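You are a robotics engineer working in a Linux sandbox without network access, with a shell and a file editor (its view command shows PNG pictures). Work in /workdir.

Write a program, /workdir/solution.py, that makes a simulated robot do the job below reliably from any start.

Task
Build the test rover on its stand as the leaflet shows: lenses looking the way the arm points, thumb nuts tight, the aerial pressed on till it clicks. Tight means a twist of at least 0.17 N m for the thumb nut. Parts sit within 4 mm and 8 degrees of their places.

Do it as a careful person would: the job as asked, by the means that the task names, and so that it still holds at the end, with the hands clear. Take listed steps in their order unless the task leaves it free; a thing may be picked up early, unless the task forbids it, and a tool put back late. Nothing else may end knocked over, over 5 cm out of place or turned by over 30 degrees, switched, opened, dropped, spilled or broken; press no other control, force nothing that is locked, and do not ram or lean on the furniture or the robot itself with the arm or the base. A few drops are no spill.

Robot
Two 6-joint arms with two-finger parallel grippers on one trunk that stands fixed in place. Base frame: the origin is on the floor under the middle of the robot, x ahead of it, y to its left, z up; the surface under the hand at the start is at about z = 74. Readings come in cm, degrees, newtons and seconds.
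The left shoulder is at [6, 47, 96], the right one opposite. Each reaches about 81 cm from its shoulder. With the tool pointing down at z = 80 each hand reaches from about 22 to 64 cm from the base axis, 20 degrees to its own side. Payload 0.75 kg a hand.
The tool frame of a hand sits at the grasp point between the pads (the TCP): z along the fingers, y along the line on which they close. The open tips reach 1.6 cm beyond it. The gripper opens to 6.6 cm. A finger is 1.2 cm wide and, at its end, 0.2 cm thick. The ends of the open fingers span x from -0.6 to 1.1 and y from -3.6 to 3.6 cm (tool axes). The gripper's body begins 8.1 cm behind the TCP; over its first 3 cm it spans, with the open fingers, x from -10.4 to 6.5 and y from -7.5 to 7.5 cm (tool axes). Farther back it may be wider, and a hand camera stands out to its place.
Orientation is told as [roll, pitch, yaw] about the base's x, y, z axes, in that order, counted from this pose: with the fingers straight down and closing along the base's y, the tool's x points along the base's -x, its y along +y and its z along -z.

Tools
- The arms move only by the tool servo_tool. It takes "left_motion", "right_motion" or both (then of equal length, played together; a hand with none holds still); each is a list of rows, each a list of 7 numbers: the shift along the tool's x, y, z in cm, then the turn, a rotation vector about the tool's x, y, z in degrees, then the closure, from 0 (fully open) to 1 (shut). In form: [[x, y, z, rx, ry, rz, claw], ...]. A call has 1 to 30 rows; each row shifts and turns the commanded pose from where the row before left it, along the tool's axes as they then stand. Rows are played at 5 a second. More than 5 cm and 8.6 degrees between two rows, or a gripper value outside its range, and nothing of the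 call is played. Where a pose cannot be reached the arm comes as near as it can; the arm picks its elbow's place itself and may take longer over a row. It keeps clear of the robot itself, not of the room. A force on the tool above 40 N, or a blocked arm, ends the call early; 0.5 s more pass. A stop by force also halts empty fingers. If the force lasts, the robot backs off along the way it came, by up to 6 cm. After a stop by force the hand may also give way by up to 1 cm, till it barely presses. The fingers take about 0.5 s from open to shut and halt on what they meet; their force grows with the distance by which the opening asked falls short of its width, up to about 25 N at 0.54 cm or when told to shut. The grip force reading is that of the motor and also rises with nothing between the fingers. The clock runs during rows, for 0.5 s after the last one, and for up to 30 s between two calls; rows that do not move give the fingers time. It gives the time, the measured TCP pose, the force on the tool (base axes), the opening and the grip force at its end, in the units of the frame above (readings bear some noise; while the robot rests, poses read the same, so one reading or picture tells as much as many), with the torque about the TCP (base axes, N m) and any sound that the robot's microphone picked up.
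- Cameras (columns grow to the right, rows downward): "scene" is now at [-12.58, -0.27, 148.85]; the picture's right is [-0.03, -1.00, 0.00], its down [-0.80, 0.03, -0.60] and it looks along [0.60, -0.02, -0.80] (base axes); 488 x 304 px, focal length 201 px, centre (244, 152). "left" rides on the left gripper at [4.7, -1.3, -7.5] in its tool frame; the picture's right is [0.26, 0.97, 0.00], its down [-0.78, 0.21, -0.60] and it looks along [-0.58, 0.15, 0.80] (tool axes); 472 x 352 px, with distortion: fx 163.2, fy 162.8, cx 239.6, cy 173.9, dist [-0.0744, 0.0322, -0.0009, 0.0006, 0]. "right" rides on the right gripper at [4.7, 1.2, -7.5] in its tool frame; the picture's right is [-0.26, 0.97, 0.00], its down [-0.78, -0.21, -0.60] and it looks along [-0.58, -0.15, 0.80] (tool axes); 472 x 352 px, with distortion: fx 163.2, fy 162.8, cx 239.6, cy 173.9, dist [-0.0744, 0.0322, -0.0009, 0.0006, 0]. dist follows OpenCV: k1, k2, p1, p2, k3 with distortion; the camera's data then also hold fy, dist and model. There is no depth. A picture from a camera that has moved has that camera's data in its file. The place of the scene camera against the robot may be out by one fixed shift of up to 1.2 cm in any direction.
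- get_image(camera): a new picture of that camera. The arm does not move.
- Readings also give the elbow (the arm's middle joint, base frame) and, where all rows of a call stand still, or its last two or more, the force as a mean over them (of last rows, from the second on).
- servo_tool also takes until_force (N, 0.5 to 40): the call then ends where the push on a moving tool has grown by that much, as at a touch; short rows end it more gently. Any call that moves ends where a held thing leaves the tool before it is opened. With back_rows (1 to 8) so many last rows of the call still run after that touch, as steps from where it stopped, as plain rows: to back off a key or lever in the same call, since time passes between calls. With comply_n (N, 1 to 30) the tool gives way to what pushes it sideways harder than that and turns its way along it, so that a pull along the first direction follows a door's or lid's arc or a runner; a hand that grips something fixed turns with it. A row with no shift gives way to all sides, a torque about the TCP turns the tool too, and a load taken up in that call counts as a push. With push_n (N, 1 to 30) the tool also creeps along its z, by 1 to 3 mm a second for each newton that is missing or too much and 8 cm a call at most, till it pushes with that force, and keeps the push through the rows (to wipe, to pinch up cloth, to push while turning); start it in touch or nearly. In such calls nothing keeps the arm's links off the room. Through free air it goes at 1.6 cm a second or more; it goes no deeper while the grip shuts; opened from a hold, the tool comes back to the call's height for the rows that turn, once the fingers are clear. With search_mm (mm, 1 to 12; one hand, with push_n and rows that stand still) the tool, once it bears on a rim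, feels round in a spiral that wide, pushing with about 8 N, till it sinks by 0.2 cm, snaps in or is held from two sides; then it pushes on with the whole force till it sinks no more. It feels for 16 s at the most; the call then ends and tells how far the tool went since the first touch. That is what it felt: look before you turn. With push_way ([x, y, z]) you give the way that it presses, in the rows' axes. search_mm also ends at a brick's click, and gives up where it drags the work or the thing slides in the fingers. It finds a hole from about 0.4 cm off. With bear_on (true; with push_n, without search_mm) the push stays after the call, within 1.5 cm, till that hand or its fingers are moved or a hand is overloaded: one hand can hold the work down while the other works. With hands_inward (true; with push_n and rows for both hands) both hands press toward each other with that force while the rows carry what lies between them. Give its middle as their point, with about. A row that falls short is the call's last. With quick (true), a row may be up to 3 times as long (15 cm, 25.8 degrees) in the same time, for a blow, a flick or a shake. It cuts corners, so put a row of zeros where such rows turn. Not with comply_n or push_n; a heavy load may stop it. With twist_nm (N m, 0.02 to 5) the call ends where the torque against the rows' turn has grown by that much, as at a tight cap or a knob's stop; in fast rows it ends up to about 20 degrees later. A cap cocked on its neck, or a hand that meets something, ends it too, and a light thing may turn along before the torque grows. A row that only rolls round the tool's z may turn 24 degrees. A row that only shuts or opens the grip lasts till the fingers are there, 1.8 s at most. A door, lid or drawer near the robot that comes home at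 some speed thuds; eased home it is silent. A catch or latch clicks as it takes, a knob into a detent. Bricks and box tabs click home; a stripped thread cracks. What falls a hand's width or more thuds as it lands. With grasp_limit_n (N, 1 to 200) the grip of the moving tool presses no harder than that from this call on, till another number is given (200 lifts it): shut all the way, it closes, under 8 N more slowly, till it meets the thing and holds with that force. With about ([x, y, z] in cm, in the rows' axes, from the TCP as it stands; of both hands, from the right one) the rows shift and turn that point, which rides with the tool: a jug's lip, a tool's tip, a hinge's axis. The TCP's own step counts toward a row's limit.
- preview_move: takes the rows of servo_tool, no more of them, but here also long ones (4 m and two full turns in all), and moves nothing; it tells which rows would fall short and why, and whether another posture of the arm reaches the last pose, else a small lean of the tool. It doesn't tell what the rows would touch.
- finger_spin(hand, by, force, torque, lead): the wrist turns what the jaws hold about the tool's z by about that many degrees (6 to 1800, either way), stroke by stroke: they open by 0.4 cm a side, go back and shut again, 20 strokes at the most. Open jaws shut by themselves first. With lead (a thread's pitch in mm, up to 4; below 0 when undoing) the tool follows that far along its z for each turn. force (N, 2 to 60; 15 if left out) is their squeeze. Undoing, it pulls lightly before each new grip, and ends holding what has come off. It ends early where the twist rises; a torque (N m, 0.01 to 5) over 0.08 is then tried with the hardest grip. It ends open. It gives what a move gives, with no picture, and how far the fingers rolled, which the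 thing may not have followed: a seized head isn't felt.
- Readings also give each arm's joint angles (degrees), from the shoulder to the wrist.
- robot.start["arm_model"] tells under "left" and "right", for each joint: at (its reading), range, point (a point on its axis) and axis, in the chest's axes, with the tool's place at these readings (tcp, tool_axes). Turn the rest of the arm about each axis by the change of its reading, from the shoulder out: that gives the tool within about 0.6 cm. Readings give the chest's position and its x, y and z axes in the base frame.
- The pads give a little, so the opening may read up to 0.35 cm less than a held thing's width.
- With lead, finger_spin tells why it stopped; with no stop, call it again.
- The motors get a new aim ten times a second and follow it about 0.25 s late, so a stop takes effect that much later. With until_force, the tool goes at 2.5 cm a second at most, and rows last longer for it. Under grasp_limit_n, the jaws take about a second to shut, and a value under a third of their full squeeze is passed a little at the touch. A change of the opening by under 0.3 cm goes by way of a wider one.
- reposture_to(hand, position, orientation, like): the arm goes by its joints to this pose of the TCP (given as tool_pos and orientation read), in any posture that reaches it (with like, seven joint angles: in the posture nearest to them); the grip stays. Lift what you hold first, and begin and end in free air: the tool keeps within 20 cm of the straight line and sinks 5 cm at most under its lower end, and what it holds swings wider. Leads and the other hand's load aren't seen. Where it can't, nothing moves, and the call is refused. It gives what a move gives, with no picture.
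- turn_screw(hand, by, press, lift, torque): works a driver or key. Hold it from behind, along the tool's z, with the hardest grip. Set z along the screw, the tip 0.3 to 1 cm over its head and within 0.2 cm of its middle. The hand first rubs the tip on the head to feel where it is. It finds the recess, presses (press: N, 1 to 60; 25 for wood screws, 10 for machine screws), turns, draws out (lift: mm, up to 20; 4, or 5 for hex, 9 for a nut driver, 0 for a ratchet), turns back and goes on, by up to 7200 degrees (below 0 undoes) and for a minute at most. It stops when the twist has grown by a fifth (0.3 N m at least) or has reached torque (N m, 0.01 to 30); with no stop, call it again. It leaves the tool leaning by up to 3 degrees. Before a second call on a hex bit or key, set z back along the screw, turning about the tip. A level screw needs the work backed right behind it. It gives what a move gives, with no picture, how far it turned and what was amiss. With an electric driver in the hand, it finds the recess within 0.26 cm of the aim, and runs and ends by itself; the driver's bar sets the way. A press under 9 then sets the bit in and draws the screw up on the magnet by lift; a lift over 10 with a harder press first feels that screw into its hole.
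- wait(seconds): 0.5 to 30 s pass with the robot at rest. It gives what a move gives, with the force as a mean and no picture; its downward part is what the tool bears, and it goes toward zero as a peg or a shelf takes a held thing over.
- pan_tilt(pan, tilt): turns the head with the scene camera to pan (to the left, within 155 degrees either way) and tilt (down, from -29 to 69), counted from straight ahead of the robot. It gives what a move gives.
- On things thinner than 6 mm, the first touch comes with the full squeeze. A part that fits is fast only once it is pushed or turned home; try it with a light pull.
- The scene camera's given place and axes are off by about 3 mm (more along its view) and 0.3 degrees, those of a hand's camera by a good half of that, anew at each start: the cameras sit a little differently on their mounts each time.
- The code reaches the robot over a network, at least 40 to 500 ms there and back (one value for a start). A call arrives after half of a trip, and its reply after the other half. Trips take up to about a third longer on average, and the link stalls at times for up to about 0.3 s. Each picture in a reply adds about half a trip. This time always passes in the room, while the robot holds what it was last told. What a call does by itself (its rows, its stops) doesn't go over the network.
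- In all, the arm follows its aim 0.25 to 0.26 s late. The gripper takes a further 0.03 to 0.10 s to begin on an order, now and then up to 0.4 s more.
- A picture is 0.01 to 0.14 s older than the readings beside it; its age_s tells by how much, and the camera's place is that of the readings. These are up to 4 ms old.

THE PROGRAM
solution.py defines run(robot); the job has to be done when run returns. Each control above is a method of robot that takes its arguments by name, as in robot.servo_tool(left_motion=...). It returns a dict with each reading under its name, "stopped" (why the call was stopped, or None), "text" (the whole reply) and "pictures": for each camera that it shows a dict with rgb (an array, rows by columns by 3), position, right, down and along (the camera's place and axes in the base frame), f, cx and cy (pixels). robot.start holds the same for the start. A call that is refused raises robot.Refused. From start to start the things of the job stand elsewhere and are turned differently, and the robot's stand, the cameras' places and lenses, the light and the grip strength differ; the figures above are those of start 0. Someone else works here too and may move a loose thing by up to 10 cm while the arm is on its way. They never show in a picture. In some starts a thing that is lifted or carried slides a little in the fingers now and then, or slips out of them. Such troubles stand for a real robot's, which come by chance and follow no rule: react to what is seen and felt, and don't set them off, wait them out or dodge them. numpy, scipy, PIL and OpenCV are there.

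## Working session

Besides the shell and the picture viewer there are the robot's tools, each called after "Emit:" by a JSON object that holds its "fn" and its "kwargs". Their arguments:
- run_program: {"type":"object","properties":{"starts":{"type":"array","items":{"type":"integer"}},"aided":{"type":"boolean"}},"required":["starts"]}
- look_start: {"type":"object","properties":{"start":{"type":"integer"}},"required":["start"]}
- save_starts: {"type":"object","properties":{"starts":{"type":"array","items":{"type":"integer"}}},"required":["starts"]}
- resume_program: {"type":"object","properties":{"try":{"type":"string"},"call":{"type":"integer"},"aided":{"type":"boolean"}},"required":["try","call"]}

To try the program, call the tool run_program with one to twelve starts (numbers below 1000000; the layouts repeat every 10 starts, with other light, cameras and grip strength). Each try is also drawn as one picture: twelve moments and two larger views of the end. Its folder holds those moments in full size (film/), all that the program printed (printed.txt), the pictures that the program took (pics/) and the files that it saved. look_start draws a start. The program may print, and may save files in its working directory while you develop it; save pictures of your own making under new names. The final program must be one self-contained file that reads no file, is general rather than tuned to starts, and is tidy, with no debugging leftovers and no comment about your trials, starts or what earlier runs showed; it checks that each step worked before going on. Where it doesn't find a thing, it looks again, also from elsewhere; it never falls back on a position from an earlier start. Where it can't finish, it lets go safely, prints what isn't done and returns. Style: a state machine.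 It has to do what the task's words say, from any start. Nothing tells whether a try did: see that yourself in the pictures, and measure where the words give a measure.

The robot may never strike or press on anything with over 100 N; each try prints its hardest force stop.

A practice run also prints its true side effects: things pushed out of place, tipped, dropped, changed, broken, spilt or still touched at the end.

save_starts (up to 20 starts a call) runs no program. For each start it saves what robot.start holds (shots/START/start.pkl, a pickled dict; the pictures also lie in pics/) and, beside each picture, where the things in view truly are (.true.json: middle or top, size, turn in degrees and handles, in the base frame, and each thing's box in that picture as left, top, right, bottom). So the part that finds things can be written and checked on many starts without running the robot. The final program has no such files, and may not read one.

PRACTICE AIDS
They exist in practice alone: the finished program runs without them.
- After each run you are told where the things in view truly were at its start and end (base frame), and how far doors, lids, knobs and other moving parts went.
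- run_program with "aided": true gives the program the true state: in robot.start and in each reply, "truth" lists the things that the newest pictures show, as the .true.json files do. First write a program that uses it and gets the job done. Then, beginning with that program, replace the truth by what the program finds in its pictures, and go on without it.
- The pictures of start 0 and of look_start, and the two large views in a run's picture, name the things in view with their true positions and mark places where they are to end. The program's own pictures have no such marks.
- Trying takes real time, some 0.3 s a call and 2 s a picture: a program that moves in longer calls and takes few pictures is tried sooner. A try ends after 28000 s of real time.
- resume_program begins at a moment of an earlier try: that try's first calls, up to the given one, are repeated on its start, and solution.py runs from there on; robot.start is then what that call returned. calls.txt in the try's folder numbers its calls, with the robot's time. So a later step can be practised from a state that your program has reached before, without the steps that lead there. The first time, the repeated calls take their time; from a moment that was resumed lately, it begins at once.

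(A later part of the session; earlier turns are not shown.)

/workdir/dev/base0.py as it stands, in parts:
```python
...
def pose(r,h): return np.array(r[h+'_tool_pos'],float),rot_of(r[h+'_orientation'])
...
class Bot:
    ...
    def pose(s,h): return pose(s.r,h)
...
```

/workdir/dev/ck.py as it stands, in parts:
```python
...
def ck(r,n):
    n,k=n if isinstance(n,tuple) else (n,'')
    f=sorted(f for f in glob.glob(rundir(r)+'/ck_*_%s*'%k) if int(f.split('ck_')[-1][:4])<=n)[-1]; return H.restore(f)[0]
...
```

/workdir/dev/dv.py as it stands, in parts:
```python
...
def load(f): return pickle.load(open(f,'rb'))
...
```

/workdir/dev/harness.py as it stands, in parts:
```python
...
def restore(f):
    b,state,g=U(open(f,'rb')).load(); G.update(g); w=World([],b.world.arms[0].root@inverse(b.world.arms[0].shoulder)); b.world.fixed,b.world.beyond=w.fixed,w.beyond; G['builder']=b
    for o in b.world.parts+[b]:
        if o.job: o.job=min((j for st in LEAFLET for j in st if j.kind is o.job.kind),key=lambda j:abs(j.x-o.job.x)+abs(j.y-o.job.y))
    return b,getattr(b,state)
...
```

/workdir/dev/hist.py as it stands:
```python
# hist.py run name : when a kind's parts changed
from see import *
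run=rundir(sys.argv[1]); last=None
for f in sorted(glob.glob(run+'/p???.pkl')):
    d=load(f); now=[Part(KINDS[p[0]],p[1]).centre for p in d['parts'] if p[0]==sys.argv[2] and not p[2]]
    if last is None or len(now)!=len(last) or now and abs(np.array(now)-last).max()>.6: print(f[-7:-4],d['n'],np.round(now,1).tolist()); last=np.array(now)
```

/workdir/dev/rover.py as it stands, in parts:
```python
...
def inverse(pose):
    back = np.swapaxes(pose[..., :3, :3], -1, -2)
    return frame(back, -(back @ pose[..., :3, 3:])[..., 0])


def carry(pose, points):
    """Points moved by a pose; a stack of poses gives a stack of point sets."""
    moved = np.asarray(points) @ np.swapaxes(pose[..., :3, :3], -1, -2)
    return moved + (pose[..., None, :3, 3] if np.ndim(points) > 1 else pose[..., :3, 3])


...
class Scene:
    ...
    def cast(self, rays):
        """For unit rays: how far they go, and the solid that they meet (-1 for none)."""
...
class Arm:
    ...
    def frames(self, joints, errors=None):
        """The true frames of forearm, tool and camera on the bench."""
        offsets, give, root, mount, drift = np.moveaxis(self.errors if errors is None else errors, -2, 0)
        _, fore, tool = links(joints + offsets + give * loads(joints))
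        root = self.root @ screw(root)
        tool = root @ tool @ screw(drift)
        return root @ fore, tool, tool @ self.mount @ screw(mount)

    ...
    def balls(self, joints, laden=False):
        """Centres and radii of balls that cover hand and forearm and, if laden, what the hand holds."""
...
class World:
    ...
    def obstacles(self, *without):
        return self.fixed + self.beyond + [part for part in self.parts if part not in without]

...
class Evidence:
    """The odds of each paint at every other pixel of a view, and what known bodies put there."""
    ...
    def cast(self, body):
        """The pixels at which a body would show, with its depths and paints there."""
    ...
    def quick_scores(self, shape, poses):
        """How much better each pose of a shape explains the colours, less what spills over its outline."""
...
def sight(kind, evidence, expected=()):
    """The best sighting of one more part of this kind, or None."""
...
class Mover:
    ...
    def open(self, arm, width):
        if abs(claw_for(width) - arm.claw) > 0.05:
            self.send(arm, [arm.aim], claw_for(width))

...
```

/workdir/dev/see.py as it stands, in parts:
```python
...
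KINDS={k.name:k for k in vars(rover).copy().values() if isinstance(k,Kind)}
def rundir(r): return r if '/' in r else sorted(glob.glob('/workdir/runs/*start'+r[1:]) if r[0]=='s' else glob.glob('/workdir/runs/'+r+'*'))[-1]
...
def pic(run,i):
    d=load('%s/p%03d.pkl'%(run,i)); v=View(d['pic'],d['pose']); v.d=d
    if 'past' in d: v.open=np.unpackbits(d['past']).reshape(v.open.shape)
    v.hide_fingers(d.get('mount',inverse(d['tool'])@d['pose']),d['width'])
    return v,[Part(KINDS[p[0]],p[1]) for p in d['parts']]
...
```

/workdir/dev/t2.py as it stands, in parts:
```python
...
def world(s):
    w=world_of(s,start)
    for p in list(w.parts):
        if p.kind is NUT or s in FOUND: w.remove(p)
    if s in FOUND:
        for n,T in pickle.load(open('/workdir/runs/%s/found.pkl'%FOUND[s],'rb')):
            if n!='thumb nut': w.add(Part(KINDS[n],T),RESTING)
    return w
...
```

View /workdir/runs/041_start143/film.png

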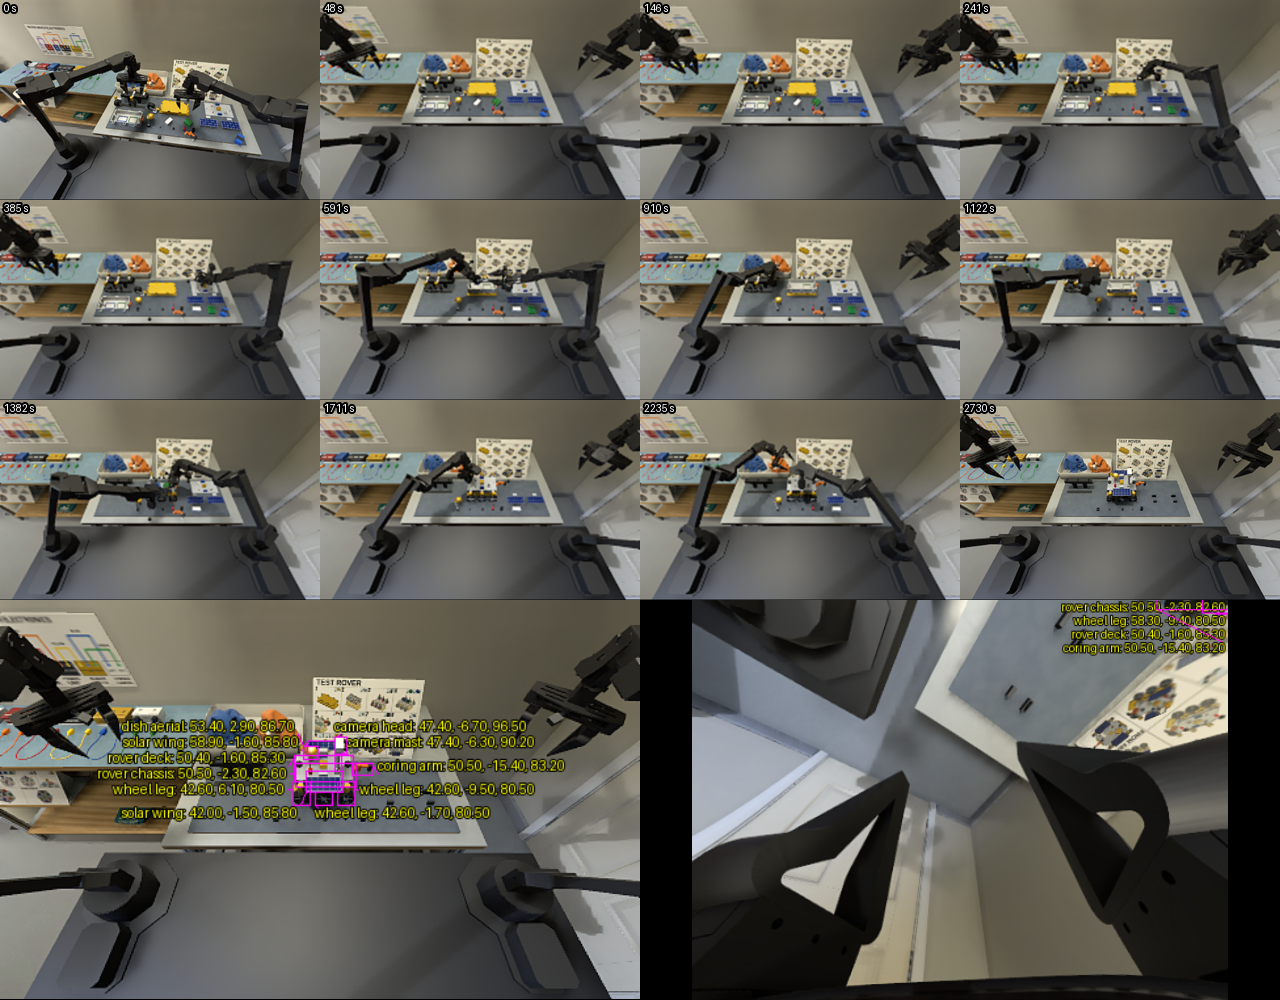

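```bash
cd /workdir/dev; ./l2 041s150 160 203 | cut -c1-250; ./l2 041s150 818 943 | cut -c1-330
```

```text
162 approach r err [-.2 .1 .3 -.03 .02 .08]
167 wiggle () F[1 3 -4] 
170 wiggle () F[1 1 -4] 
174 draw r 1.0 10 [.05 .08 .78] F[6 12 -5]
174 TROUBLE out of reach in ['pick', 'draw', 'step']
176 look 48 right .88 c.2 .08 .94/235 m[-.3 .9 -0. -.07 -.08 -.06] 
176 route 1.9 (0.0s) [('right', .26, 'SEAT', 'tilt 30')]
176 FIT chassis (-.44, -.48)
178 look 49 right .89 c.3 .15 .92/229 m[-.1 .2 .2 .06 .02 -.06] 
180 approach r err [-.1 .5 -.1 -.09 -.11 -.31]
182 look 50 right .91 c.2 .07 .95/229 m[-.2 .1 .2 .04 .03 -.03] 
183 look 51 left .81 c.4 .21 .85/61 m[.1 .1 -0. -.08 -.02 -.02] 
189 sink r to 0,0 : (224) 4,11,204 7,-1,172 0,-6,126 1,-7,100 3,-10,75 -3,-3,47 lag .04/0.44 [-.1 -0. -.1]
190 look 52 right .90 c.1 .06 .95/228 m[-.1 -.1 .1 .05 .02 -.02] 
191 look 53 left .83 c.1 .04 .90/204 m[-0. -.3 -.1 -.06 -.03 .07] 
195 sink r to 0,0 : (58) 0,-9,47 -8,-11,-3 -2,-10,-2 2,-6,3 lag 1.03/0.59 [.5 -1. -.2]
196 look 54 right .89 c.1 .05 .95/234 m[-.5 .9 .2 .02 .04 -.14] 
197 look 55 left .82 c.1 .02 .91/180 m[-.1 -.2 0. -.04 -.02 .06] 
197 CHECK chassis (-.44, -.48)
202 look 56 right .80 c.2 .09 .82/396 m[.1 .5 .1 .04 .04 -.03] 
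202 SEATED? chassis [0. .1 .1 .04 .04 -.01]
202 INSPECT wheel leg (0, -5.53)
818 look 221 right .92 c.1 .03 .95/111 m[-.8 .6 -1.5 .02 -.15 -.09] 
818 route 27.4 (2.1s) [('right', 2.8, 'AIR', 'tilt 75'), ('left', 1.8, 'AIR', 'tilt 83'), ('right', 1.8, 'SEAT', 'tilt 30')]
818 HAND_OVER coring arm (10.53, 0)
820 look 222 right .98 c.1 .10 .99/3 m[.5 .5 -.6 -.03 -.09 -.03] 
823 look 223 left .86 c.1 .09 .94/53 m[1.2 -.6 -.5 -0. .13 -.03] 
825 approach l err [.3 .4 -.2 .08 .18 -.26]
826 look 224 left .84 c.1 .01 .88/50 m[0. -.3 .4 .02 .05 .05] 
829 approach l err [.5 .1 .2 .01 .14 -.14]
834 look 225 left .85 c.1 .07 .80/70 m[-2.6 0. -.4 .16 .05 .06] 
834 route 12.1 (0.8s) [('left', 1.67, 'AIR', 'tilt 85'), ('right', 1.8, 'SEAT', 'tilt 30')]
834 HAND_OVER coring arm (10.53, 0)
836 look 226 left .86 c.1 .11 .71/18 m[0. -.9 -.6 .02 -0. .06] 
836 in_hand False [0. 0. 0. 0. 0. 0.] [.63 .54 .46 .7 .45]
840 look 227 right .82 c.3 .06 .98/6 m[.2 .3 -.1 -.01 -.04 -.08] 
842 approach r err [.2 .1 .4 .04 .02 -.02]
843 look 228 right .77 c.1 .03 .86/4 m[.1 .1 -.1 .02 -.01 -.01] 
846 approach r err [-.2 -.1 -.4 .03 -.01 -.04]
851 look 229 right .83 c.1 .02 .75/2 m[-.2 .3 -.2 0. -.08 -.01] 
851 route .6 (0.1s) [('right', 1.66, 'SEAT', 'tilt 30')]
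851 FIT coring arm (10.53, 0)
854 look 230 right .89 c.1 .08 .93/62 m[-.3 .6 .2 -.09 -.02 .02] 
856 approach r err [0. -.1 .1 -.01 -.03 -.01]
859 look 231 right .91 c.1 .05 .92/58 m[0. .1 .1 .01 .03 .03] 
860 look 232 left .82 c.1 .10 .90/38 m[.2 -.2 .1 .01 -.03 .04] 
866 sink r to 0,0 : (342) 4,-20,307 1,10,280 -2,15,254 8,-6,231 14,-19,216 16,-23,207 lag .74/0.62 [.1 -.8 -0.]
867 look 233 right .91 c.0 .02 .85/63 m[8.8 1.7 1.4 0. .2 -.22] 
868 look 234 left .82 c.1 .04 .71/36 m[.6 -.1 .2 -.01 -.01 -.01] 
871 REFUSED [35.56 51.46 52.04 -44.41 93.07 -66.95] it found no way there; nothing moved
872 REFUSED [35.34 51.34 52.24 -43.72 92.74 -67.5] it found no way there; nothing moved
873 REFUSED [35.41 51.36 52.62 -43.97 92.34 -66.63] it found no way there; nothing moved
874 REFUSED [35.38 51.36 52.95 -43.88 92.02 -66.63] it found no way there; nothing moved
875 sink r to -10,0 : (329) -10,11,321 -4,-2,290 -5,4,270 -8,1,251 -8,1,249 lag .90/0.59 [.1 -0. .2]
876 look 235 right .90 c.2 .04 .90/73 m[3.3 .6 -0. .02 .01 -.02] 
877 look 236 left .82 c.1 .06 .88/33 m[.1 0. .1 -.02 -.04 .05] 
881 look 237 right .89 c.1 .04 .88/73 m[.2 -.6 -0. -.01 0. -.02] 
882 look 238 left .80 c.1 .08 .90/46 m[.2 .1 .1 -0. -.02 .03] 
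888 REFUSED [35.86 54.35 50.72 -46.52 94.12 -65.73] it found no way there; nothing moved
889 REFUSED [36.18 54.09 51.02 -46.63 93.66 -65.56] it found no way there; nothing moved
890 REFUSED [36.17 54.1 51.33 -46.65 93.35 -65.4] it found no way there; nothing moved
891 sink r to -10,-15 : (406) -16,-31,371 -7,-19,324 -8,-9,279 -25,-18,216 -4,-5,196 -3,-11,184 -5,-8,163 -5,-11,146 -5,-10,144 lag .65/0.64
892 look 239 right .89 c.2 .09 .93/68 m[-.3 .3 -.1 .02 .05 -.07] 
893 look 240 left .80 c.1 .02 .77/38 m[.1 0. -0. -.01 -0. 0.] 
893 REFUSED [36.13 54.25 50.91 -46.61 93.42 -65.62] it found no way there; nothing moved
894 sink r to -10,-15 : (143) 1,-4,134 lag .83/0.81 [.3 -0. -.1]
895 wiggle () F[1 2 1] seat[-.1 .4 -.1 -.12 -.11 1.14]
896 look 241 right .89 c.1 .02 .94/68 m[.1 -.7 0. .01 .01 .02] 
897 look 242 left .79 c.0 .01 .74/38 m[.1 .1 -0. -.01 -.01 -.01] 
899 REFUSED [36.18 55.13 50.16 -46.42 94.74 -65.75] it found no way there; nothing moved
900 TEXT ['right hand out of reach, approached as far as the arm can: row 1 (row 1: the arm would meet the other arm; short by .6 cm and .0 
900 TROUBLE the arm fell short in ['fit', 'lower', 'push_home', 'sink', 'step', 'aim_at', 'send', 'call']
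902 look 243 right .89 c.1 .02 .91/76 m[-0. -.2 .1 -.02 .03 -.01] 
903 look 244 left .81 c.1 .05 .92/47 m[-.1 .2 .1 -.02 -.02 0.] 
903 route 13.0 (0.1s) [('right', 1.66, 'SEAT', 'tilt 44')]
903 FIT coring arm (10.53, 0)
907 look 245 right .88 c.0 .04 .90/76 m[.1 -.2 -0. .04 .01 -.03] 
909 approach r err [-.1 .2 -.2 -.09 -.03 -.22]
910 TEXT ['left hand out of reach, approached as far as the arm can: row 29 (row 29: the arm would meet the other arm; short by 2.6 cm and 3
912 look 246 right .87 c.1 .04 .93/77 m[-0. -.1 -0. -.02 .03 .01] 
913 look 247 left .85 c.2 .09 .86/15 m[0. -0. .1 -.05 -.02 .02] 
913 route 12.3 (0.1s) [('right', 1.66, 'SEAT', 'tilt 44')]
913 FIT coring arm (10.53, 0)
917 look 248 right .88 c.0 .02 .89/76 m[.1 .2 -.1 .01 .01 -.03] 
919 approach r err [.1 -.1 0. -.01 -0. -.02]
922 look 249 right .89 c.0 .04 .92/73 m[-0. -0. 0. .01 -.04 .02] 
923 look 250 left .85 c.1 .13 .85/17 m[.1 -0. 0. -.01 -.03 .03] 
929 sink r to 0,0 : (338) 2,-11,314 6,2,265 -1,-2,226 -3,-3,186 0,-8,134 1,-5,125 lag .18/0.66 [-.2 -.3 .5]
930 look 251 right .89 c.1 .03 .94/68 m[0. .2 -.1 -0. .01 -.01] 
931 look 252 left .84 c.0 .01 .60/4 m[-.1 0. 0. -.01 .01 -.01] 
936 sink r to 0,0 : (124) 1,-3,88 -3,0,49 -1,-1,5 1,0,3 1,0,1 lag 1.04/0.80 [-.7 -.7 .1]
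937 look 253 right .90 c.1 .05 .94/62 m[.9 0. .1 -.01 .07 .06] 
938 look 254 left .86 c.0 .02 .00/0 m[0. 0. -0. 0. -0. -0.] 
938 CHECK coring arm (10.53, 0)
943 look 255 right .87 c.4 .08 .97/85 m[1. -1.4 -.3 -.01 .06 .01] 
943 SEATED? coring arm [1.8 -2.2 .2 .02 .11 .15]
943 REVIEW None (10.53, 0)
```

```bash
cd /workdir/dev; ./l2 041s155 1427 1505 | cut -c1-150; ./py hist.py 041_start155 "camera head" | head
```

```text
1427 look 340 right .94 c.1 .05 .96/111 m[-1.1 -.9 -0. -.01 .04 .03] 
1427 SEATED? dish [-1.1 -1.2 -0. .04 -.09 .08]
1427 INSPECT camera head (0, 0)
1429 look 341 right .87 c.2 .08
1431 look 342 right .87 c.3 .16
1434 look 343 left .95 c.3 .25
1436 look 344 left .97 c.1 .06
1436 TROUBLE the part is not where it was in ['inspect']
1436 SEARCH None (0, 0)
1438 look 345 left .88 c.1 .12
1440 look 346 left .84 c.1 .05
1442 look 347 left .91 c.1 .08
1444 look 348 left .89 c.1 .02
1446 look 349 left .85 c.1 .09
1448 look 350 left .90 c.1 .10
1451 look 351 right .91 c.2 .12
1453 look 352 right .86 c.1 .03
1455 look 353 right .85 c.1 .05
1457 look 354 right .85 c.2 .09
1459 look 355 right .87 c.3 .12
1461 look 356 right .74 c.2 .04
1463 look 357 right .79 c.2 .10
1465 look 358 right .89 c.0 .06
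1468 look 359 right .85 c.2 .12
1470 look 360 right .84 c.2 .03
1472 look 361 right .81 c.1 .11
1475 look 362 left .90 c.1 .18
1475 admit camera head [-0. 53.6 .6] .73 up .88
1475 INSPECT camera head (0, 0)
1478 look 363 left .98 c.1 .10
1480 look 364 left .92 c.2 .09
1482 look 365 left .85 c.1 .05
1484 look 366 left .89 c.1 .05
1484 admit camera head [-20.2 23.8 1.7] .66 up 1.00
1484 route 6.4 (0.8s) [('left', 5.4, 'REST', 'tilt 15'), ('right', 5.4, 'SEAT', 'tilt 30')]
1484 PICK camera head (0, 0)
1486 look 367 left .66 c.1 .04 .26/87 m[-.1 -.1 1.4 .48 .14 .04] 
1486 TROUBLE the part is not where it was in ['pick', 'take']
1486 INSPECT camera head (0, 0)
1488 look 368 left .91 c.1 .04
1490 look 369 left .91 c.2 .07
1492 look 370 left .91 c.1 .07
1492 admit camera head [-19.6 5.7 1.6] .91 up 1.00
1492 route 1.3 (0.1s) [('right', 5.4, 'SEAT', 'tilt 23')]
1492 PICK camera head (0, 0)
1495 look 371 right .87 c.2 .05 .99/95 m[.3 -.3 .7 0. .09 .05] 
1497 approach r err [.6 0. -.7 .02 .01 .05]
1498 look 372 right .91 c.2 .06 .99/87 m[-.1 0. -.1 .03 .02 -.01] 
1501 approach r err [.1 -.4 -.3 .09 -.01 .03]
1504 look 373 right .88 c.1 .03 1.00/65 m[-1.5 .5 0. .11 .04 .04] 
1504 route .3 (0.0s) [('right', 5.27, 'SEAT', 'tilt 24')]
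1504 FIT camera head (0, 0)
001 8 []
017 44 [[-19.6, 5.8, 1.7]]
341 1429 []
367 1486 [[-19.7, 23.9, 1.7]]
368 1488 []
371 1495 [[-19.6, 5.7, 1.7]]
373 1504 []
385 1543 [[-3.7, -5.5, 21.5]]
```

```bash
cd /workdir/dev; grep -c REFUSED ../runs/03[89]*/printed.txt ../runs/041*/printed.txt; grep -h "would meet" ../runs/0[34]*/printed.txt | cut -c1-260; cat > t4.py <<'E'
from ck import *
r='041_start150'; b=ck(r,900); w=b.world; L=load(rundir(r)+'/moves.pkl'); q={}
def gap(qs,detail=False):
    (a,ra),(c,rc)=[arm.balls(qs[arm.side]) for arm in w.arms]; D=cdist(a,c)-ra[:,None]-rc; i,j=np.unravel_index(D.argmin(),D.shape)
    return D.min().round(1),carry(inverse(w.arms[0].frames(qs['left'])[1]),a[i]).round(1),carry(inverse(w.arms[1].frames(qs['right'])[1]),c[j]).round(1)
for m in L:
    q[m['side']]=m['q']
    if 857<m['n']<930: print(m['n'],m['side'][0],m['by'],*gap(q))
E
./py t4.py | awk 'NR%3==0'
```

```text
../runs/038_start120/printed.txt:1
../runs/038_start123/printed.txt:0
../runs/038_start127/printed.txt:0
../runs/038_start129/printed.txt:1
../runs/039_start131/printed.txt:24
../runs/039_start132/printed.txt:0
../runs/039_start134/printed.txt:0
../runs/039_start138/printed.txt:0
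../runs/041_start143/printed.txt:0
../runs/041_start150/printed.txt:10
../runs/041_start155/printed.txt:1
../runs/041_start156/printed.txt:0
[1005 1395s 1536s] TEXT ['right hand out of reach, approached as far as the arm can: row 1 (row 1: the arm would meet the other arm; short by 0.3 cm and 0.0 degrees)']
[1308 2082s 2346s] TEXT ["right hand out of reach, approached as far as the arm can: row 1 (row 1: the arm would meet the robot's body; short by 0.7 cm and 1.0 degrees)"]
[900 1407s 1740s] TEXT ['right hand out of reach, approached as far as the arm can: row 1 (row 1: the arm would meet the other arm; short by 0.6 cm and 0.0 degrees)']
[910 1429s 1761s] TEXT ['left hand out of reach, approached as far as the arm can: row 29 (row 29: the arm would meet the other arm; short by 2.6 cm and 3.0 degrees)']
862 r aim 4.8 [ 0.8 -3.4  1.5] [ -8.3   1.  -11.8]
865 r aim 5.0 [ 0.8 -3.4  1.5] [ -8.3   1.  -11.8]
870 r aim 5.1 [ 0.8 -3.4  1.5] [ -8.3   1.  -11.8]
872 r aim 3.4 [ 1.2  4.  -1.5] [  4.1   9.2 -19.7]
874 r aim_at 3.2 [ 1.2  4.  -1.5] [  4.    9.2 -19.8]
875 r aim 3.2 [ 1.2  4.  -1.5] [  4.    9.2 -19.8]
880 l trace 5.0 [ 1.1 -3.8 -0.7] [  3.9   9.2 -19.5]
885 r aim 3.4 [ 1.  -3.7  0. ] [  4.    9.2 -19.3]
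888 r aim 2.9 [ 0.9 -3.6  0.6] [  4.2   9.1 -19.4]
890 r aim_at 2.7 [ 0.9 -3.6  0.6] [  4.3   9.1 -19.6]
891 r aim 2.7 [ 0.9 -3.6  0.6] [  4.3   9.1 -19.6]
895 r wiggle 2.5 [ 0.9 -3.6  0.6] [  4.2   9.1 -19.5]
900 r aim_at 2.6 [ 0.9 -3.6  0.6] [  4.2   9.1 -19.3]
904 l trace 57.5 [-2.1  6.6 -9. ] [  0.   0. -20.]
908 r aim 58.2 [-2.1  6.6 -9. ] [  0.  -0. -20.]
911 r trace 4.4 [0.8 3.4 1.5] [  1.5   4.7 -18.9]
916 r trace 55.8 [ -8.3   1.  -11.8] [  0.   0. -20.]
921 l trace 5.1 [-0.3 -3.4  1.5] [ -8.3   1.  -11.8]
926 r aim 4.5 [ 1.4  4.2 -2.5] [  6.   13.7 -18.5]
929 r aim 3.9 [0.9 3.6 0.6] [  4.2   9.1 -19.3]
```

```bash
cd /workdir/dev; ./py see.py 041_start155 341 342 343 344 363 364 365 366 n=4 S=0.68 top=352
```

```text
(no output)
```

View /workdir/tmp/a.png

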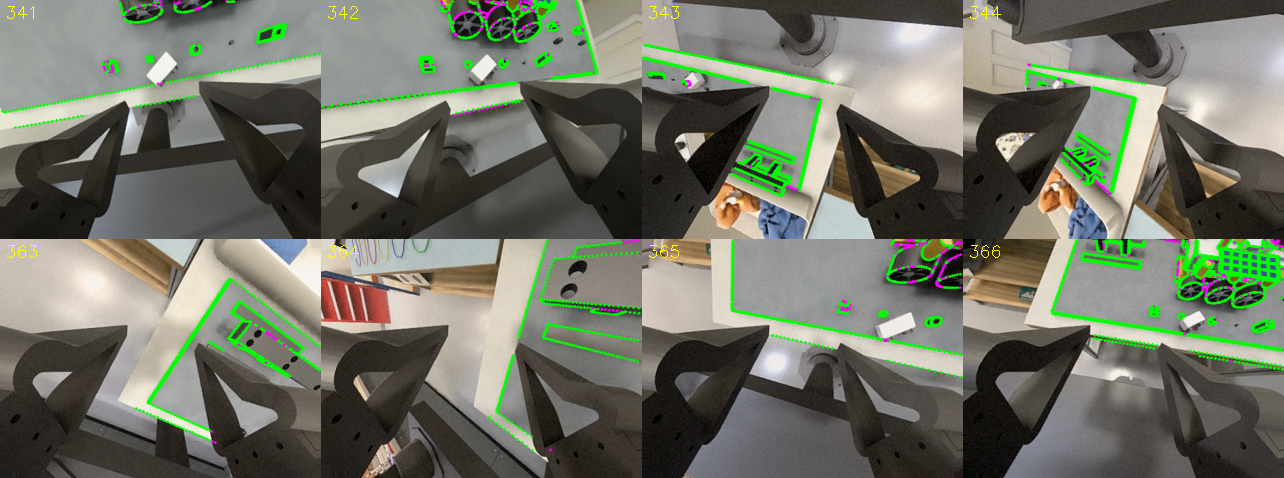

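```bash
cd /workdir/dev; cat > sg.py <<'E'
# sg.py run kind picks... [e=pic with the expected pose] : replays sight()
from ck import *
ex=rover.examine
def e(kind,pose,doubt,evi):
    s=ex(kind,pose,doubt,evi); print('  ',carry(s.pose,kind.shape.middle).round(1),'up',s.pose[2,2].round(2),'yaw %.0f'%np.degrees(np.arctan2(s.pose[1,0],s.pose[0,0])),int(s.score),s.sure,np.round(rover.DEV[-1],2),len(evi)); return s
if __name__=='__main__':
    o=dict(a.split('=') for a in sys.argv if '=' in a); a=[a for a in sys.argv[1:] if '=' not in a]; run=rundir(a[0]); kind=KINDS[a[1]]; ev=[]
    for i in a[2:]:
        v,parts=pic(run,int(i)); ev.append(Evidence(v,ck(a[0],v.d['n']+40).world.obstacles(*[])[:8]+parts))
    rover.examine=e
    s=sight(kind,ev,[p.pose for p in pic(run,int(o['e']))[1] if p.kind is kind][int(o.get('k',0)):][:1] if 'e' in o else []); print(s and (s.pose.round(2),s.sure,s.score))
E
./py sg.py 041_start155 "camera head" 341 342 e=340; ./py see.py 041_start155 341 342 365 366 c=6 at=-19.6,5.8,1.7 N=320;  cp ../tmp/a.png ../tmp/b.png; ./py see.py 041_start155 341 342 S=1.35 d=0 top=220; cat > cat2 <<'E'
python3 -c "
from PIL import Image
a=Image.open('/workdir/tmp/b.png');b=Image.open('/workdir/tmp/a.png')
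c=Image.new('RGB',(max(a.width,b.width),a.height+b.height));c.paste(a,(0,0));c.paste(b,(0,a.height));c.save('/workdir/tmp/a.png')"
E
chmod +x cat2; ./cat2
```

```text
   [-8.3  4.   1.3] up 0.75 yaw -164 111 False [ 0.47 -0.67  2.03 30.  ] 2
   [-8.3  4.2  1.8] up 0.81 yaw -166 71 False [ 0.47 -1.32  1.5  21.  ] 2
   [-7.6  0.8  1.4] up -0.99 yaw -167 64 False [ 0.36 -1.75  1.   22.  ] 2
   [-7.5  0.8  1.6] up -1.0 yaw -168 54 False [ 0.41 -1.88  0.83 23.  ] 2
   [-27.8  36.2   1.1] up 0.99 yaw 177 86 False [ 0.5  -0.07  0.57  3.87] 1
   [-27.8  36.2   0.7] up 1.0 yaw 178 80 False [ 0.49 -0.09  0.56  4.15] 1
   [-28.   42.9   2.1] up -0.24 yaw -149 97 False [ 0.51 -0.07  0.59  4.15] 1
   [-7.2  3.2  0.7] up -0.99 yaw 152 74 False [ 0.29 -1.69  1.2  19.  ] 2
   [-27.5  39.3   1.6] up -0.27 yaw 92 122 True [ 0.66 -0.07  0.59 11.24] 1
   [-27.7  35.9   1.2] up 0.79 yaw 179 124 True [ 0.69 -0.11  0.54  9.69] 1
   [-27.6  35.9   0.8] up 0.81 yaw 178 55 False [ 0.32 -0.22  0.38  4.43] 1
   [-28.4  39.2   1.1] up 0.43 yaw -159 89 False [ 0.45 -0.03  0.63  5.15] 1
   [-28.4  39.2   0.8] up 0.37 yaw 178 69 False [ 0.36 -0.05  0.6   5.32] 1
   [-27.6  36.6   1.8] up -0.08 yaw -174 74 False [ 0.53 -0.06  0.59  4.43] 1
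   [-27.6  38.7   1.2] up -0.01 yaw -173 44 False [ 0.31 -0.17  0.44  6.15] 1
   [-27.5  38.7   1.7] up -0.0 yaw -172 6 False [ 0.19 -0.22  0.37  6.98] 1
   [-27.5  39.6   1.5] up -0.27 yaw 91 117 True [ 0.61 -0.08  0.58 11.69] 1
   [-27.7  42.6   0.9] up -0.3 yaw 158 90 False [ 0.48 -0.12  0.54  7.26] 1
   [-27.8  38.6   1. ] up 0.5 yaw 177 111 False [ 0.51 -0.07  0.57  4.43] 1
   [-27.6  38.3   1.4] up -0.28 yaw 94 100 False [ 0.57 -0.06  0.6   4.98] 1
   [-27.6  38.5   1.5] up -0.3 yaw 124 98 False [ 0.59 -0.07  0.59  5.54] 1
   [-28.3  39.2   1.6] up -0.45 yaw 135 92 False [ 0.53 -0.03  0.63  4.15] 1
   [-27.3  39.2   2.4] up -0.27 yaw 91 134 True [ 0.68 -0.07  0.59 12.35] 1
   [-27.4  39.3   2.6] up -0.36 yaw 131 109 False [ 0.59 -0.05  0.61  5.81] 1
   [-27.4  39.9   1.7] up -0.43 yaw 78 40 False [ 0.34 -0.09  0.53  4.87] 1
   [-27.4  38.2   0.9] up 0.54 yaw 48 23 False [ 0.38 -0.21  0.44  9.15] 1
   [-27.6  36.7   1.7] up 0.98 yaw 178 100 False [ 0.54 -0.07  0.58  5.26] 1
   [-27.8  38.3   0.8] up 0.97 yaw -180 113 True [ 0.67 -0.05  0.6   8.03] 1
   [-27.8  38.4   0.7] up 1.0 yaw -180 82 False [ 0.49 -0.05  0.59  4.15] 1
   [-26.2  39.2   2.1] up 0.28 yaw 93 18 False [ 0.31 -0.36  0.15  7.92] 1
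   [-26.1  39.    2. ] up 0.28 yaw -83 -165 False [ 0.31 -1.06 -0.57 19.37] 1
   [-27.2  39.    2.3] up -0.28 yaw -83 -75 False [ 0.54 -1.02 -0.38 23.7 ] 1
(array([[ -0.02,   0.27,   0.96, -28.87],
       [  1.  ,   0.09,  -0.  ,  38.82],
       [ -0.09,   0.96,  -0.27,   2.85],
       [  0.  ,   0.  ,   0.  ,   1.  ]]), np.True_, np.float64(84.78635932497748))
```

View /workdir/tmp/a.png

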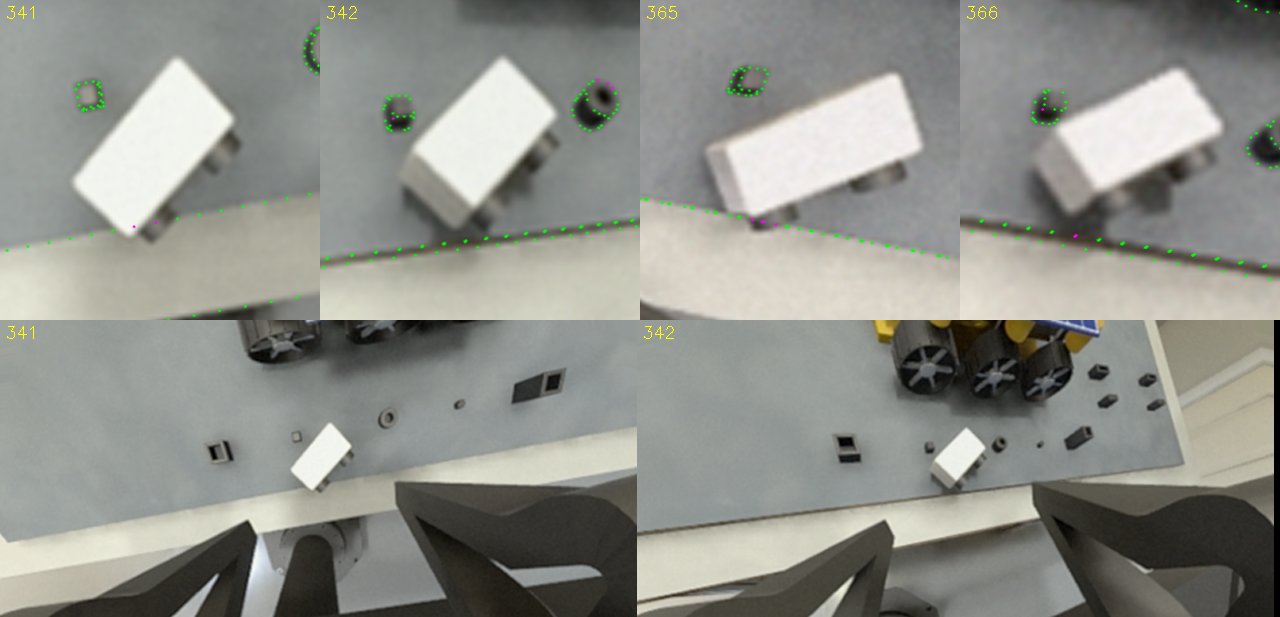

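```bash
cd /workdir/dev; grep -n "UNKNOWN, MAT" ../src/*; cat > t4.py <<'E'
from ck import *
r='041_start155'; run=rundir(r); w=ck(r,1427).world; h=[p for p in w.parts if p.kind is HEAD][0]
for i in (341,342,365,366,368,369):
    v,parts=pic(run,i); e=Evidence(v,w.obstacles()[:8]+parts); where,_,paint=e.cast(h); m=paint==WHITE
    rgb=cv2.resize(np.float32(v.rgb), e.depth.shape[::-1], interpolation=cv2.INTER_AREA)
    t=np.log(rgb+10)@MIX.T; plain=np.isin(e.paint,(MAT,TABLE,WHITE)); t-=np.median(t[plain]-TINTS[e.paint[plain],:3],axis=0)
    print(i,e.quick_scores(HEAD.shape,h.pose[None]),np.median(e.odds[:6,where[0][m],where[1][m]],axis=1),np.median(rgb[where][m],0),np.median(rgb[e.paint==MAT],0),np.median(rgb[e.paint==TABLE],0),[np.median(x,0).round(3).tolist() for x in (t[where][m],t[e.paint==TABLE])])
E
./py t4.py
```

```text
../src/20_shapes.py:4:(UNKNOWN, MAT, TABLE, WHITE, METAL, BLACK, GOLD, YELLOW, ORANGE, RED, GREEN, BLUE, NAVY,
341 [-13.51] [-0.7   0.03 -1.24 -1.2  -0.62 -2.43] [237.75 241.   232.5 ] [126.75 133.5  130.25] [198.75 198.   178.5 ] [[0.527999997138977, 0.032999999821186066, 0.027000000700354576], [0.3230000138282776, 0.05000000074505806, 0.0989999994635582]]
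342 [-1.88] [-0.7   0.03 -1.29 -1.2  -0.62 -2.4 ] [232.5  235.75 227.25] [122.5  129.   125.75] [188.5  187.5  168.25] [[0.5450000166893005, 0.032999999821186066, 0.02800000086426735], [0.3089999854564667, 0.052000001072883606, 0.10400000214576721]]
365 [-17.79] [-0.7   0.03 -1.64 -1.51 -1.   -2.65] [234.25 229.   227.25] [126.   127.5  126.75] [204.5  196.5  180.75] [[0.5389999747276306, 0.03099999949336052, 0.023000000044703484], [0.37700000405311584, 0.052000001072883606, 0.10100000351667404]]
366 [-17.58] [-0.7   0.03 -1.92 -1.64 -1.23 -2.69] [236.25 231.75 228.75] [125.5 126.5 126. ] [195.75 187.75 173.38] [[0.5640000104904175, 0.029999999329447746, 0.02199999988079071], [0.3490000069141388, 0.05400000140070915, 0.11100000143051147]]
368 [3.73] [-0.7   0.03 -1.67 -1.28 -1.17 -2.65] [210.25 206.25 204.  ] [107.   108.25 108.5 ] [186.   178.75 165.75] [[0.5630000233650208, 0.03400000184774399, 0.028999999165534973], [0.41200000047683716, 0.04899999871850014, 0.10000000149011612]]
369 [-17.56] [-0.7   0.03 -1.47 -1.34 -0.89 -2.55] [225.   220.25 218.5 ] [126.5  127.75 127.25] [190.25 181.5  167.75] [[0.5699999928474426, 0.028999999165534973, 0.027000000700354576], [0.3720000088214874, 0.05000000074505806, 0.10599999874830246]]
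```

```bash
cd /workdir/dev; cat > tint2.py <<'E'
from ck import *
D={}
for run in sorted(glob.glob('/workdir/runs/03[6-9]*')+glob.glob('/workdir/runs/041*')):
    if '132' in run or not glob.glob(run+'/ck_*'): continue
    w=H.restore(sorted(glob.glob(run+'/ck_*'))[0])[0].world; fs=sorted(glob.glob(run+'/p[0-9]*.pkl'))[18:]; A={k:[] for k in('mat','table','head','white')}
    for f in fs[::max(len(fs)//24,1)]:
        v,parts=pic(run,int(f[-7:-4])); e=Evidence(v,w.obstacles()[:8]+parts)
        rgb=cv2.resize(np.float32(v.rgb), e.depth.shape[::-1], interpolation=cv2.INTER_AREA)
        t=np.log(rgb+10)@MIX.T; plain=np.isin(e.paint,(MAT,TABLE,WHITE))
        if plain.sum()<500: continue
        t-=np.median(t[plain]-TINTS[e.paint[plain],:3],axis=0); t=np.dstack([t,rgb.min(-1)])
        er=lambda m:cv2.erode(np.uint8(m),np.ones((3,3)))>0
        hm=np.zeros(e.paint.shape,bool)
        for h in parts:
            if h.kind is HEAD:
                e.depth=e.depth+1e-3; where,_,paint=e.cast(h); hm[where]=paint==WHITE
        for k,m in (('mat',e.paint==MAT),('table',e.paint==TABLE),('head',hm),('white',(e.paint==WHITE)&~hm)):
            x=t[er(m)]; A[k].append(x[::max(len(x)//400,1)])
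    if not A['mat']: continue
    D[run[-3:]]={k:np.vstack(x) for k,x in A.items()}; d=D[run[-3:]]
    print(run[-12:],'mat b',np.percentile(d['mat'][:,0],(5,50,90,97,99.5)),'head',*[np.percentile(d['head'][:,k],(15,50,85)) for k in range(3)] if len(d['head']) else '','table',np.median(d['table'],0),flush=True)
pickle.dump(D,open('/tmp/tints.pkl','wb'))
E
time ./py tint2.py
```

```text
036_start100 mat b [-0.65 -0.04  0.12  0.49  0.92] head [0.36 0.65 0.82] [0.05 0.07 0.08] [0.06 0.08 0.12] table [  0.45   0.05   0.1  160.5 ]
036_start104 mat b [-0.57 -0.02  0.13  0.31  0.47] head [0.15 0.59 0.84] [0.07 0.07 0.09] [0.12 0.15 0.18] table [  0.45   0.05   0.1  158.25]
036_start105 mat b [-0.64 -0.01  0.15  0.25  0.4 ] head [0.05 0.61 0.64] [0.07 0.07 0.08] [0.07 0.1  0.16] table [  0.43   0.05   0.11 190.75]
036_start106 mat b [-0.75 -0.02  0.39  0.64  0.7 ] head [0.67 0.77 0.94] [0.08 0.11 0.12] [0.13 0.2  0.2 ] table [  0.48   0.05   0.11 168.5 ]
037_start110 mat b [-0.52 -0.01  0.13  0.18  0.22] head [0.28 0.84 0.85] [0.04 0.06 0.07] [0.01 0.09 0.12] table [  0.41   0.06   0.12 142.75]
037_start112 mat b [-0.55  0.    0.13  0.28  0.65] head [-0.31  0.54  0.54] [0.02 0.02 0.06] [-0.  -0.   0.1] table [  0.37   0.05   0.11 159.5 ]
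037_start113 mat b [-0.44 -0.01  0.11  0.13  0.15] head [-0.46  0.69  0.82] [0.07 0.08 0.11] [0.11 0.15 0.19] table [  0.39   0.05   0.12 165.75]
038_start120 mat b [-0.57 -0.01  0.13  0.21  0.31] head [-0.23  0.42  0.63] [0.07 0.08 0.09] [0.09 0.13 0.17] table [  0.38   0.06   0.11 185.25]
038_start123 mat b [-1.12 -0.02  0.21  0.45  0.68] head [-0.05  0.39  0.82] [0.05 0.07 0.09] [0.08 0.15 0.19] table [  0.46   0.05   0.11 162.  ]
038_start127 mat b [-0.66 -0.02  0.16  0.34  0.48] head [0.33 0.69 0.76] [0.08 0.13 0.14] [0.14 0.15 0.16] table [  0.4    0.06   0.13 165.5 ]
038_start129 mat b [-0.7  -0.01  0.13  0.21  0.34] head [-0.1   0.64  0.89] [0.04 0.05 0.07] [0.05 0.08 0.13] table [  0.38   0.05   0.11 138.  ]
039_start131 mat b [-0.85 -0.01  0.16  0.23  0.51] head [0.16 0.62 0.69] [0.05 0.06 0.08] [0.09 0.11 0.14] table [  0.43   0.06   0.12 184.5 ]
039_start134 mat b [-0.51 -0.02  0.09  0.14  0.2 ] head [0.19 0.62 0.73] [0.03 0.07 0.08] [0.02 0.13 0.16] table [  0.42   0.05   0.1  161.5 ]
039_start138 mat b [-0.67 -0.02  0.1   0.15  0.24] head [0.34 0.61 0.68] [0.08 0.08 0.08] [0.06 0.08 0.13] table [  0.41   0.06   0.12 174.75]
041_start143 mat b [-0.64 -0.01  0.21  0.43  0.48] head [-0.01  0.29  0.63] [0.05 0.08 0.09] [0.07 0.17 0.19] table [  0.44   0.06   0.12 174.  ]
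041_start150 mat b [-0.68 -0.02  0.12  0.26  0.73] head [0.01 0.59 0.84] [0.05 0.06 0.09] [0.05 0.1  0.17] table [  0.43   0.05   0.11 155.  ]
041_start155 mat b [-0.62 -0.02  0.13  0.21  0.33] head [0.1  0.59 0.88] [0.03 0.05 0.08] [0.01 0.1  0.15] table [  0.43   0.05   0.11 167.  ]
041_start156 mat b [-0.59 -0.02  0.19  0.43  0.57] head [0.02 0.68 0.81] [0.08 0.08 0.09] [0.05 0.06 0.15] table [  0.45   0.06   0.12 157.  ]
real	0m53.142s
user	0m51.322s
sys	0m1.504s
```

```bash
cd /workdir/dev; cat > t4.py <<'E'
from ck import *
import re
for r in ('039_start131','041_start155','038_start120','038_start129','041_start150'):
    ns=[int(l[1:].split()[0]) for l in open(rundir(r)+'/printed.txt') if 'REFUSED' in l]
    b=ck(r,900); w=b.world; L=load(rundir(r)+'/moves.pkl'); q={}
    def gap(qs,detail=False):
        (a,ra),(c,rc)=[arm.balls(qs[arm.side]) for arm in w.arms]; D=cdist(a,c)-ra[:,None]-rc; i,j=np.unravel_index(D.argmin(),D.shape)
        return D.min().round(1),i,j,carry(inverse(w.arms[0].frames(qs['left'])[1]),a[i]).round(1),carry(inverse(w.arms[1].frames(qs['right'])[1]),c[j]).round(1),'fore',D[:,-6:].min().round(1),D[-6:].min().round(1)
    last=-9
    for m in L:
        q[m['side']]=m['q']
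        if m['n']-1 in ns and m['by']=='aim' and m['n']>last+4: last=m['n']; print(r,m['n'],m['side'][0],m['held'],m['q'].round(),*gap(q))
E
./py t4.py; grep -h REFUSED ../runs/039_start131/printed.txt ../runs/041_start155/printed.txt | cut -d']' -f3 | sort | uniq -c
```

```text
039_start131 497 l wheel leg [-41.  57.  45.  42.  50. 120.] 3.6 71 2 [ 1.2  6.6 -9. ] [0.8 2.  1.5] fore 23.3 17.4
039_start131 503 l wheel leg [-41.  58.  46.  43.  48. 118.] 3.7 71 2 [ 1.2  6.6 -9. ] [0.8 2.  1.5] fore 23.5 17.1
039_start131 508 l None [-41.  58.  47.  44.  48. 117.] 3.7 71 2 [ 1.2  6.6 -9. ] [0.8 2.  1.5] fore 23.6 16.9
039_start131 594 l wheel leg [-56.  52.  41.  24.  81. 107.] 3.3 71 77 [ 1.2  6.6 -9. ] [ 5.2  1.3 -9.2] fore 13.4 15.2
039_start131 654 l wheel leg [-50.  36.  75.  25.  61. 106.] 2.7 71 26 [ 1.2  6.6 -9. ] [ 1.8  3.2 -5.2] fore 14.7 15.2
039_start131 876 l None [-67.   7. 118. 112.  25.  18.] 3.0 1 9 [0.2 0.3 1.5] [-0.5  2.3  0. ] fore 18.9 20.9
039_start131 1434 l solar wing [-49.  60.  39.  51.  52. -69.] 4.3 60 45 [-2.1 -6.6 -9. ] [-0.7 -2.6 -1.5] fore 17.4 15.3
039_start131 1444 l solar wing [-50.  58.  42.  52.  52. -71.] 4.8 60 45 [-2.1 -6.6 -9. ] [-0.7 -2.6 -1.5] fore 17.6 15.7
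039_start131 1455 l solar wing [-49.  59.  40.  52.  52. -71.] 4.3 60 45 [-2.1 -6.6 -9. ] [-0.7 -2.6 -1.5] fore 17.8 15.6
039_start131 1460 l solar wing [-50.  59.  39.  51.  53. -70.] 3.1 60 20 [-2.1 -6.6 -9. ] [ 1.4  2.8 -2.5] fore 17.8 17.0
039_start131 1465 l solar wing [-50.  59.  41.  55.  51. -74.] 3.1 60 17 [-2.1 -6.6 -9. ] [ 1.2  2.6 -1.5] fore 18.1 17.0
039_start131 1470 l solar wing [-50.  59.  40.  52.  52. -71.] 3.0 60 17 [-2.1 -6.6 -9. ] [ 1.2  2.6 -1.5] fore 18.0 17.0
039_start131 1477 l solar wing [-49.  60.  42.  53.  50. -72.] 3.4 60 14 [-2.1 -6.6 -9. ] [ 1.1  2.4 -0.7] fore 18.5 17.0
039_start131 1483 l None [-50.  60.  43.  54.  49. -74.] 3.5 60 14 [-2.1 -6.6 -9. ] [ 1.1  2.4 -0.7] fore 18.6 17.1
039_start131 1671 l None [-52.  45.  66.  36.  29. 134.] 4.0 20 2 [ 1.4  1.1 -2.5] [0.8 2.  1.5] fore 19.7 20.5
041_start155 394 l None [ -43.   23.   83.  -40.   38. -138.] 1.0 2 32 [0.8 3.4 1.5] [ 0.8 -3.1  1.5] fore 19.3 22.6
038_start120 1308 r None [ 67.  35.  99. -39.  46. -81.] 48.0 78 83 [ -8.3  -1.  -11.8] [ -0.  -0. -20.] fore 49.3 57.5
038_start129 690 r coring arm [ 27.  47.  57.   7.  71. 117.] 2.3 2 56 [0.8 3.5 1.5] [ 1.8 -3.5 -5.2] fore 10.6 22.2
041_start150 872 r coring arm [ 35.  52.  52. -44.  93. -67.] 3.4 17 88 [ 1.2  4.  -1.5] [  4.1   9.2 -19.7] fore 3.4 20.6
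041_start150 889 r coring arm [ 36.  55.  51. -46.  94. -66.] 2.8 38 88 [ 0.9 -3.6  0.6] [  4.2   9.1 -19.5] fore 2.8 20.1
041_start150 894 r coring arm [ 36.  55.  51. -46.  94. -66.] 2.7 38 88 [ 0.9 -3.6  0.6] [  4.3   9.1 -19.6] fore 2.7 20.1
041_start150 900 r coring arm [ 36.  55.  50. -46.  95. -66.] 2.6 38 88 [ 0.9 -3.6  0.6] [  4.2   9.1 -19.3] fore 2.6 20.0
041_start150 1506 r red aerial [  43.   43.   63.  -18.   63. -135.] 4.0 8 60 [0.9 3.6 0.6] [-2.1 -6.6 -9. ] fore 17.7 20.8
     25  it found no way there; nothing moved
```

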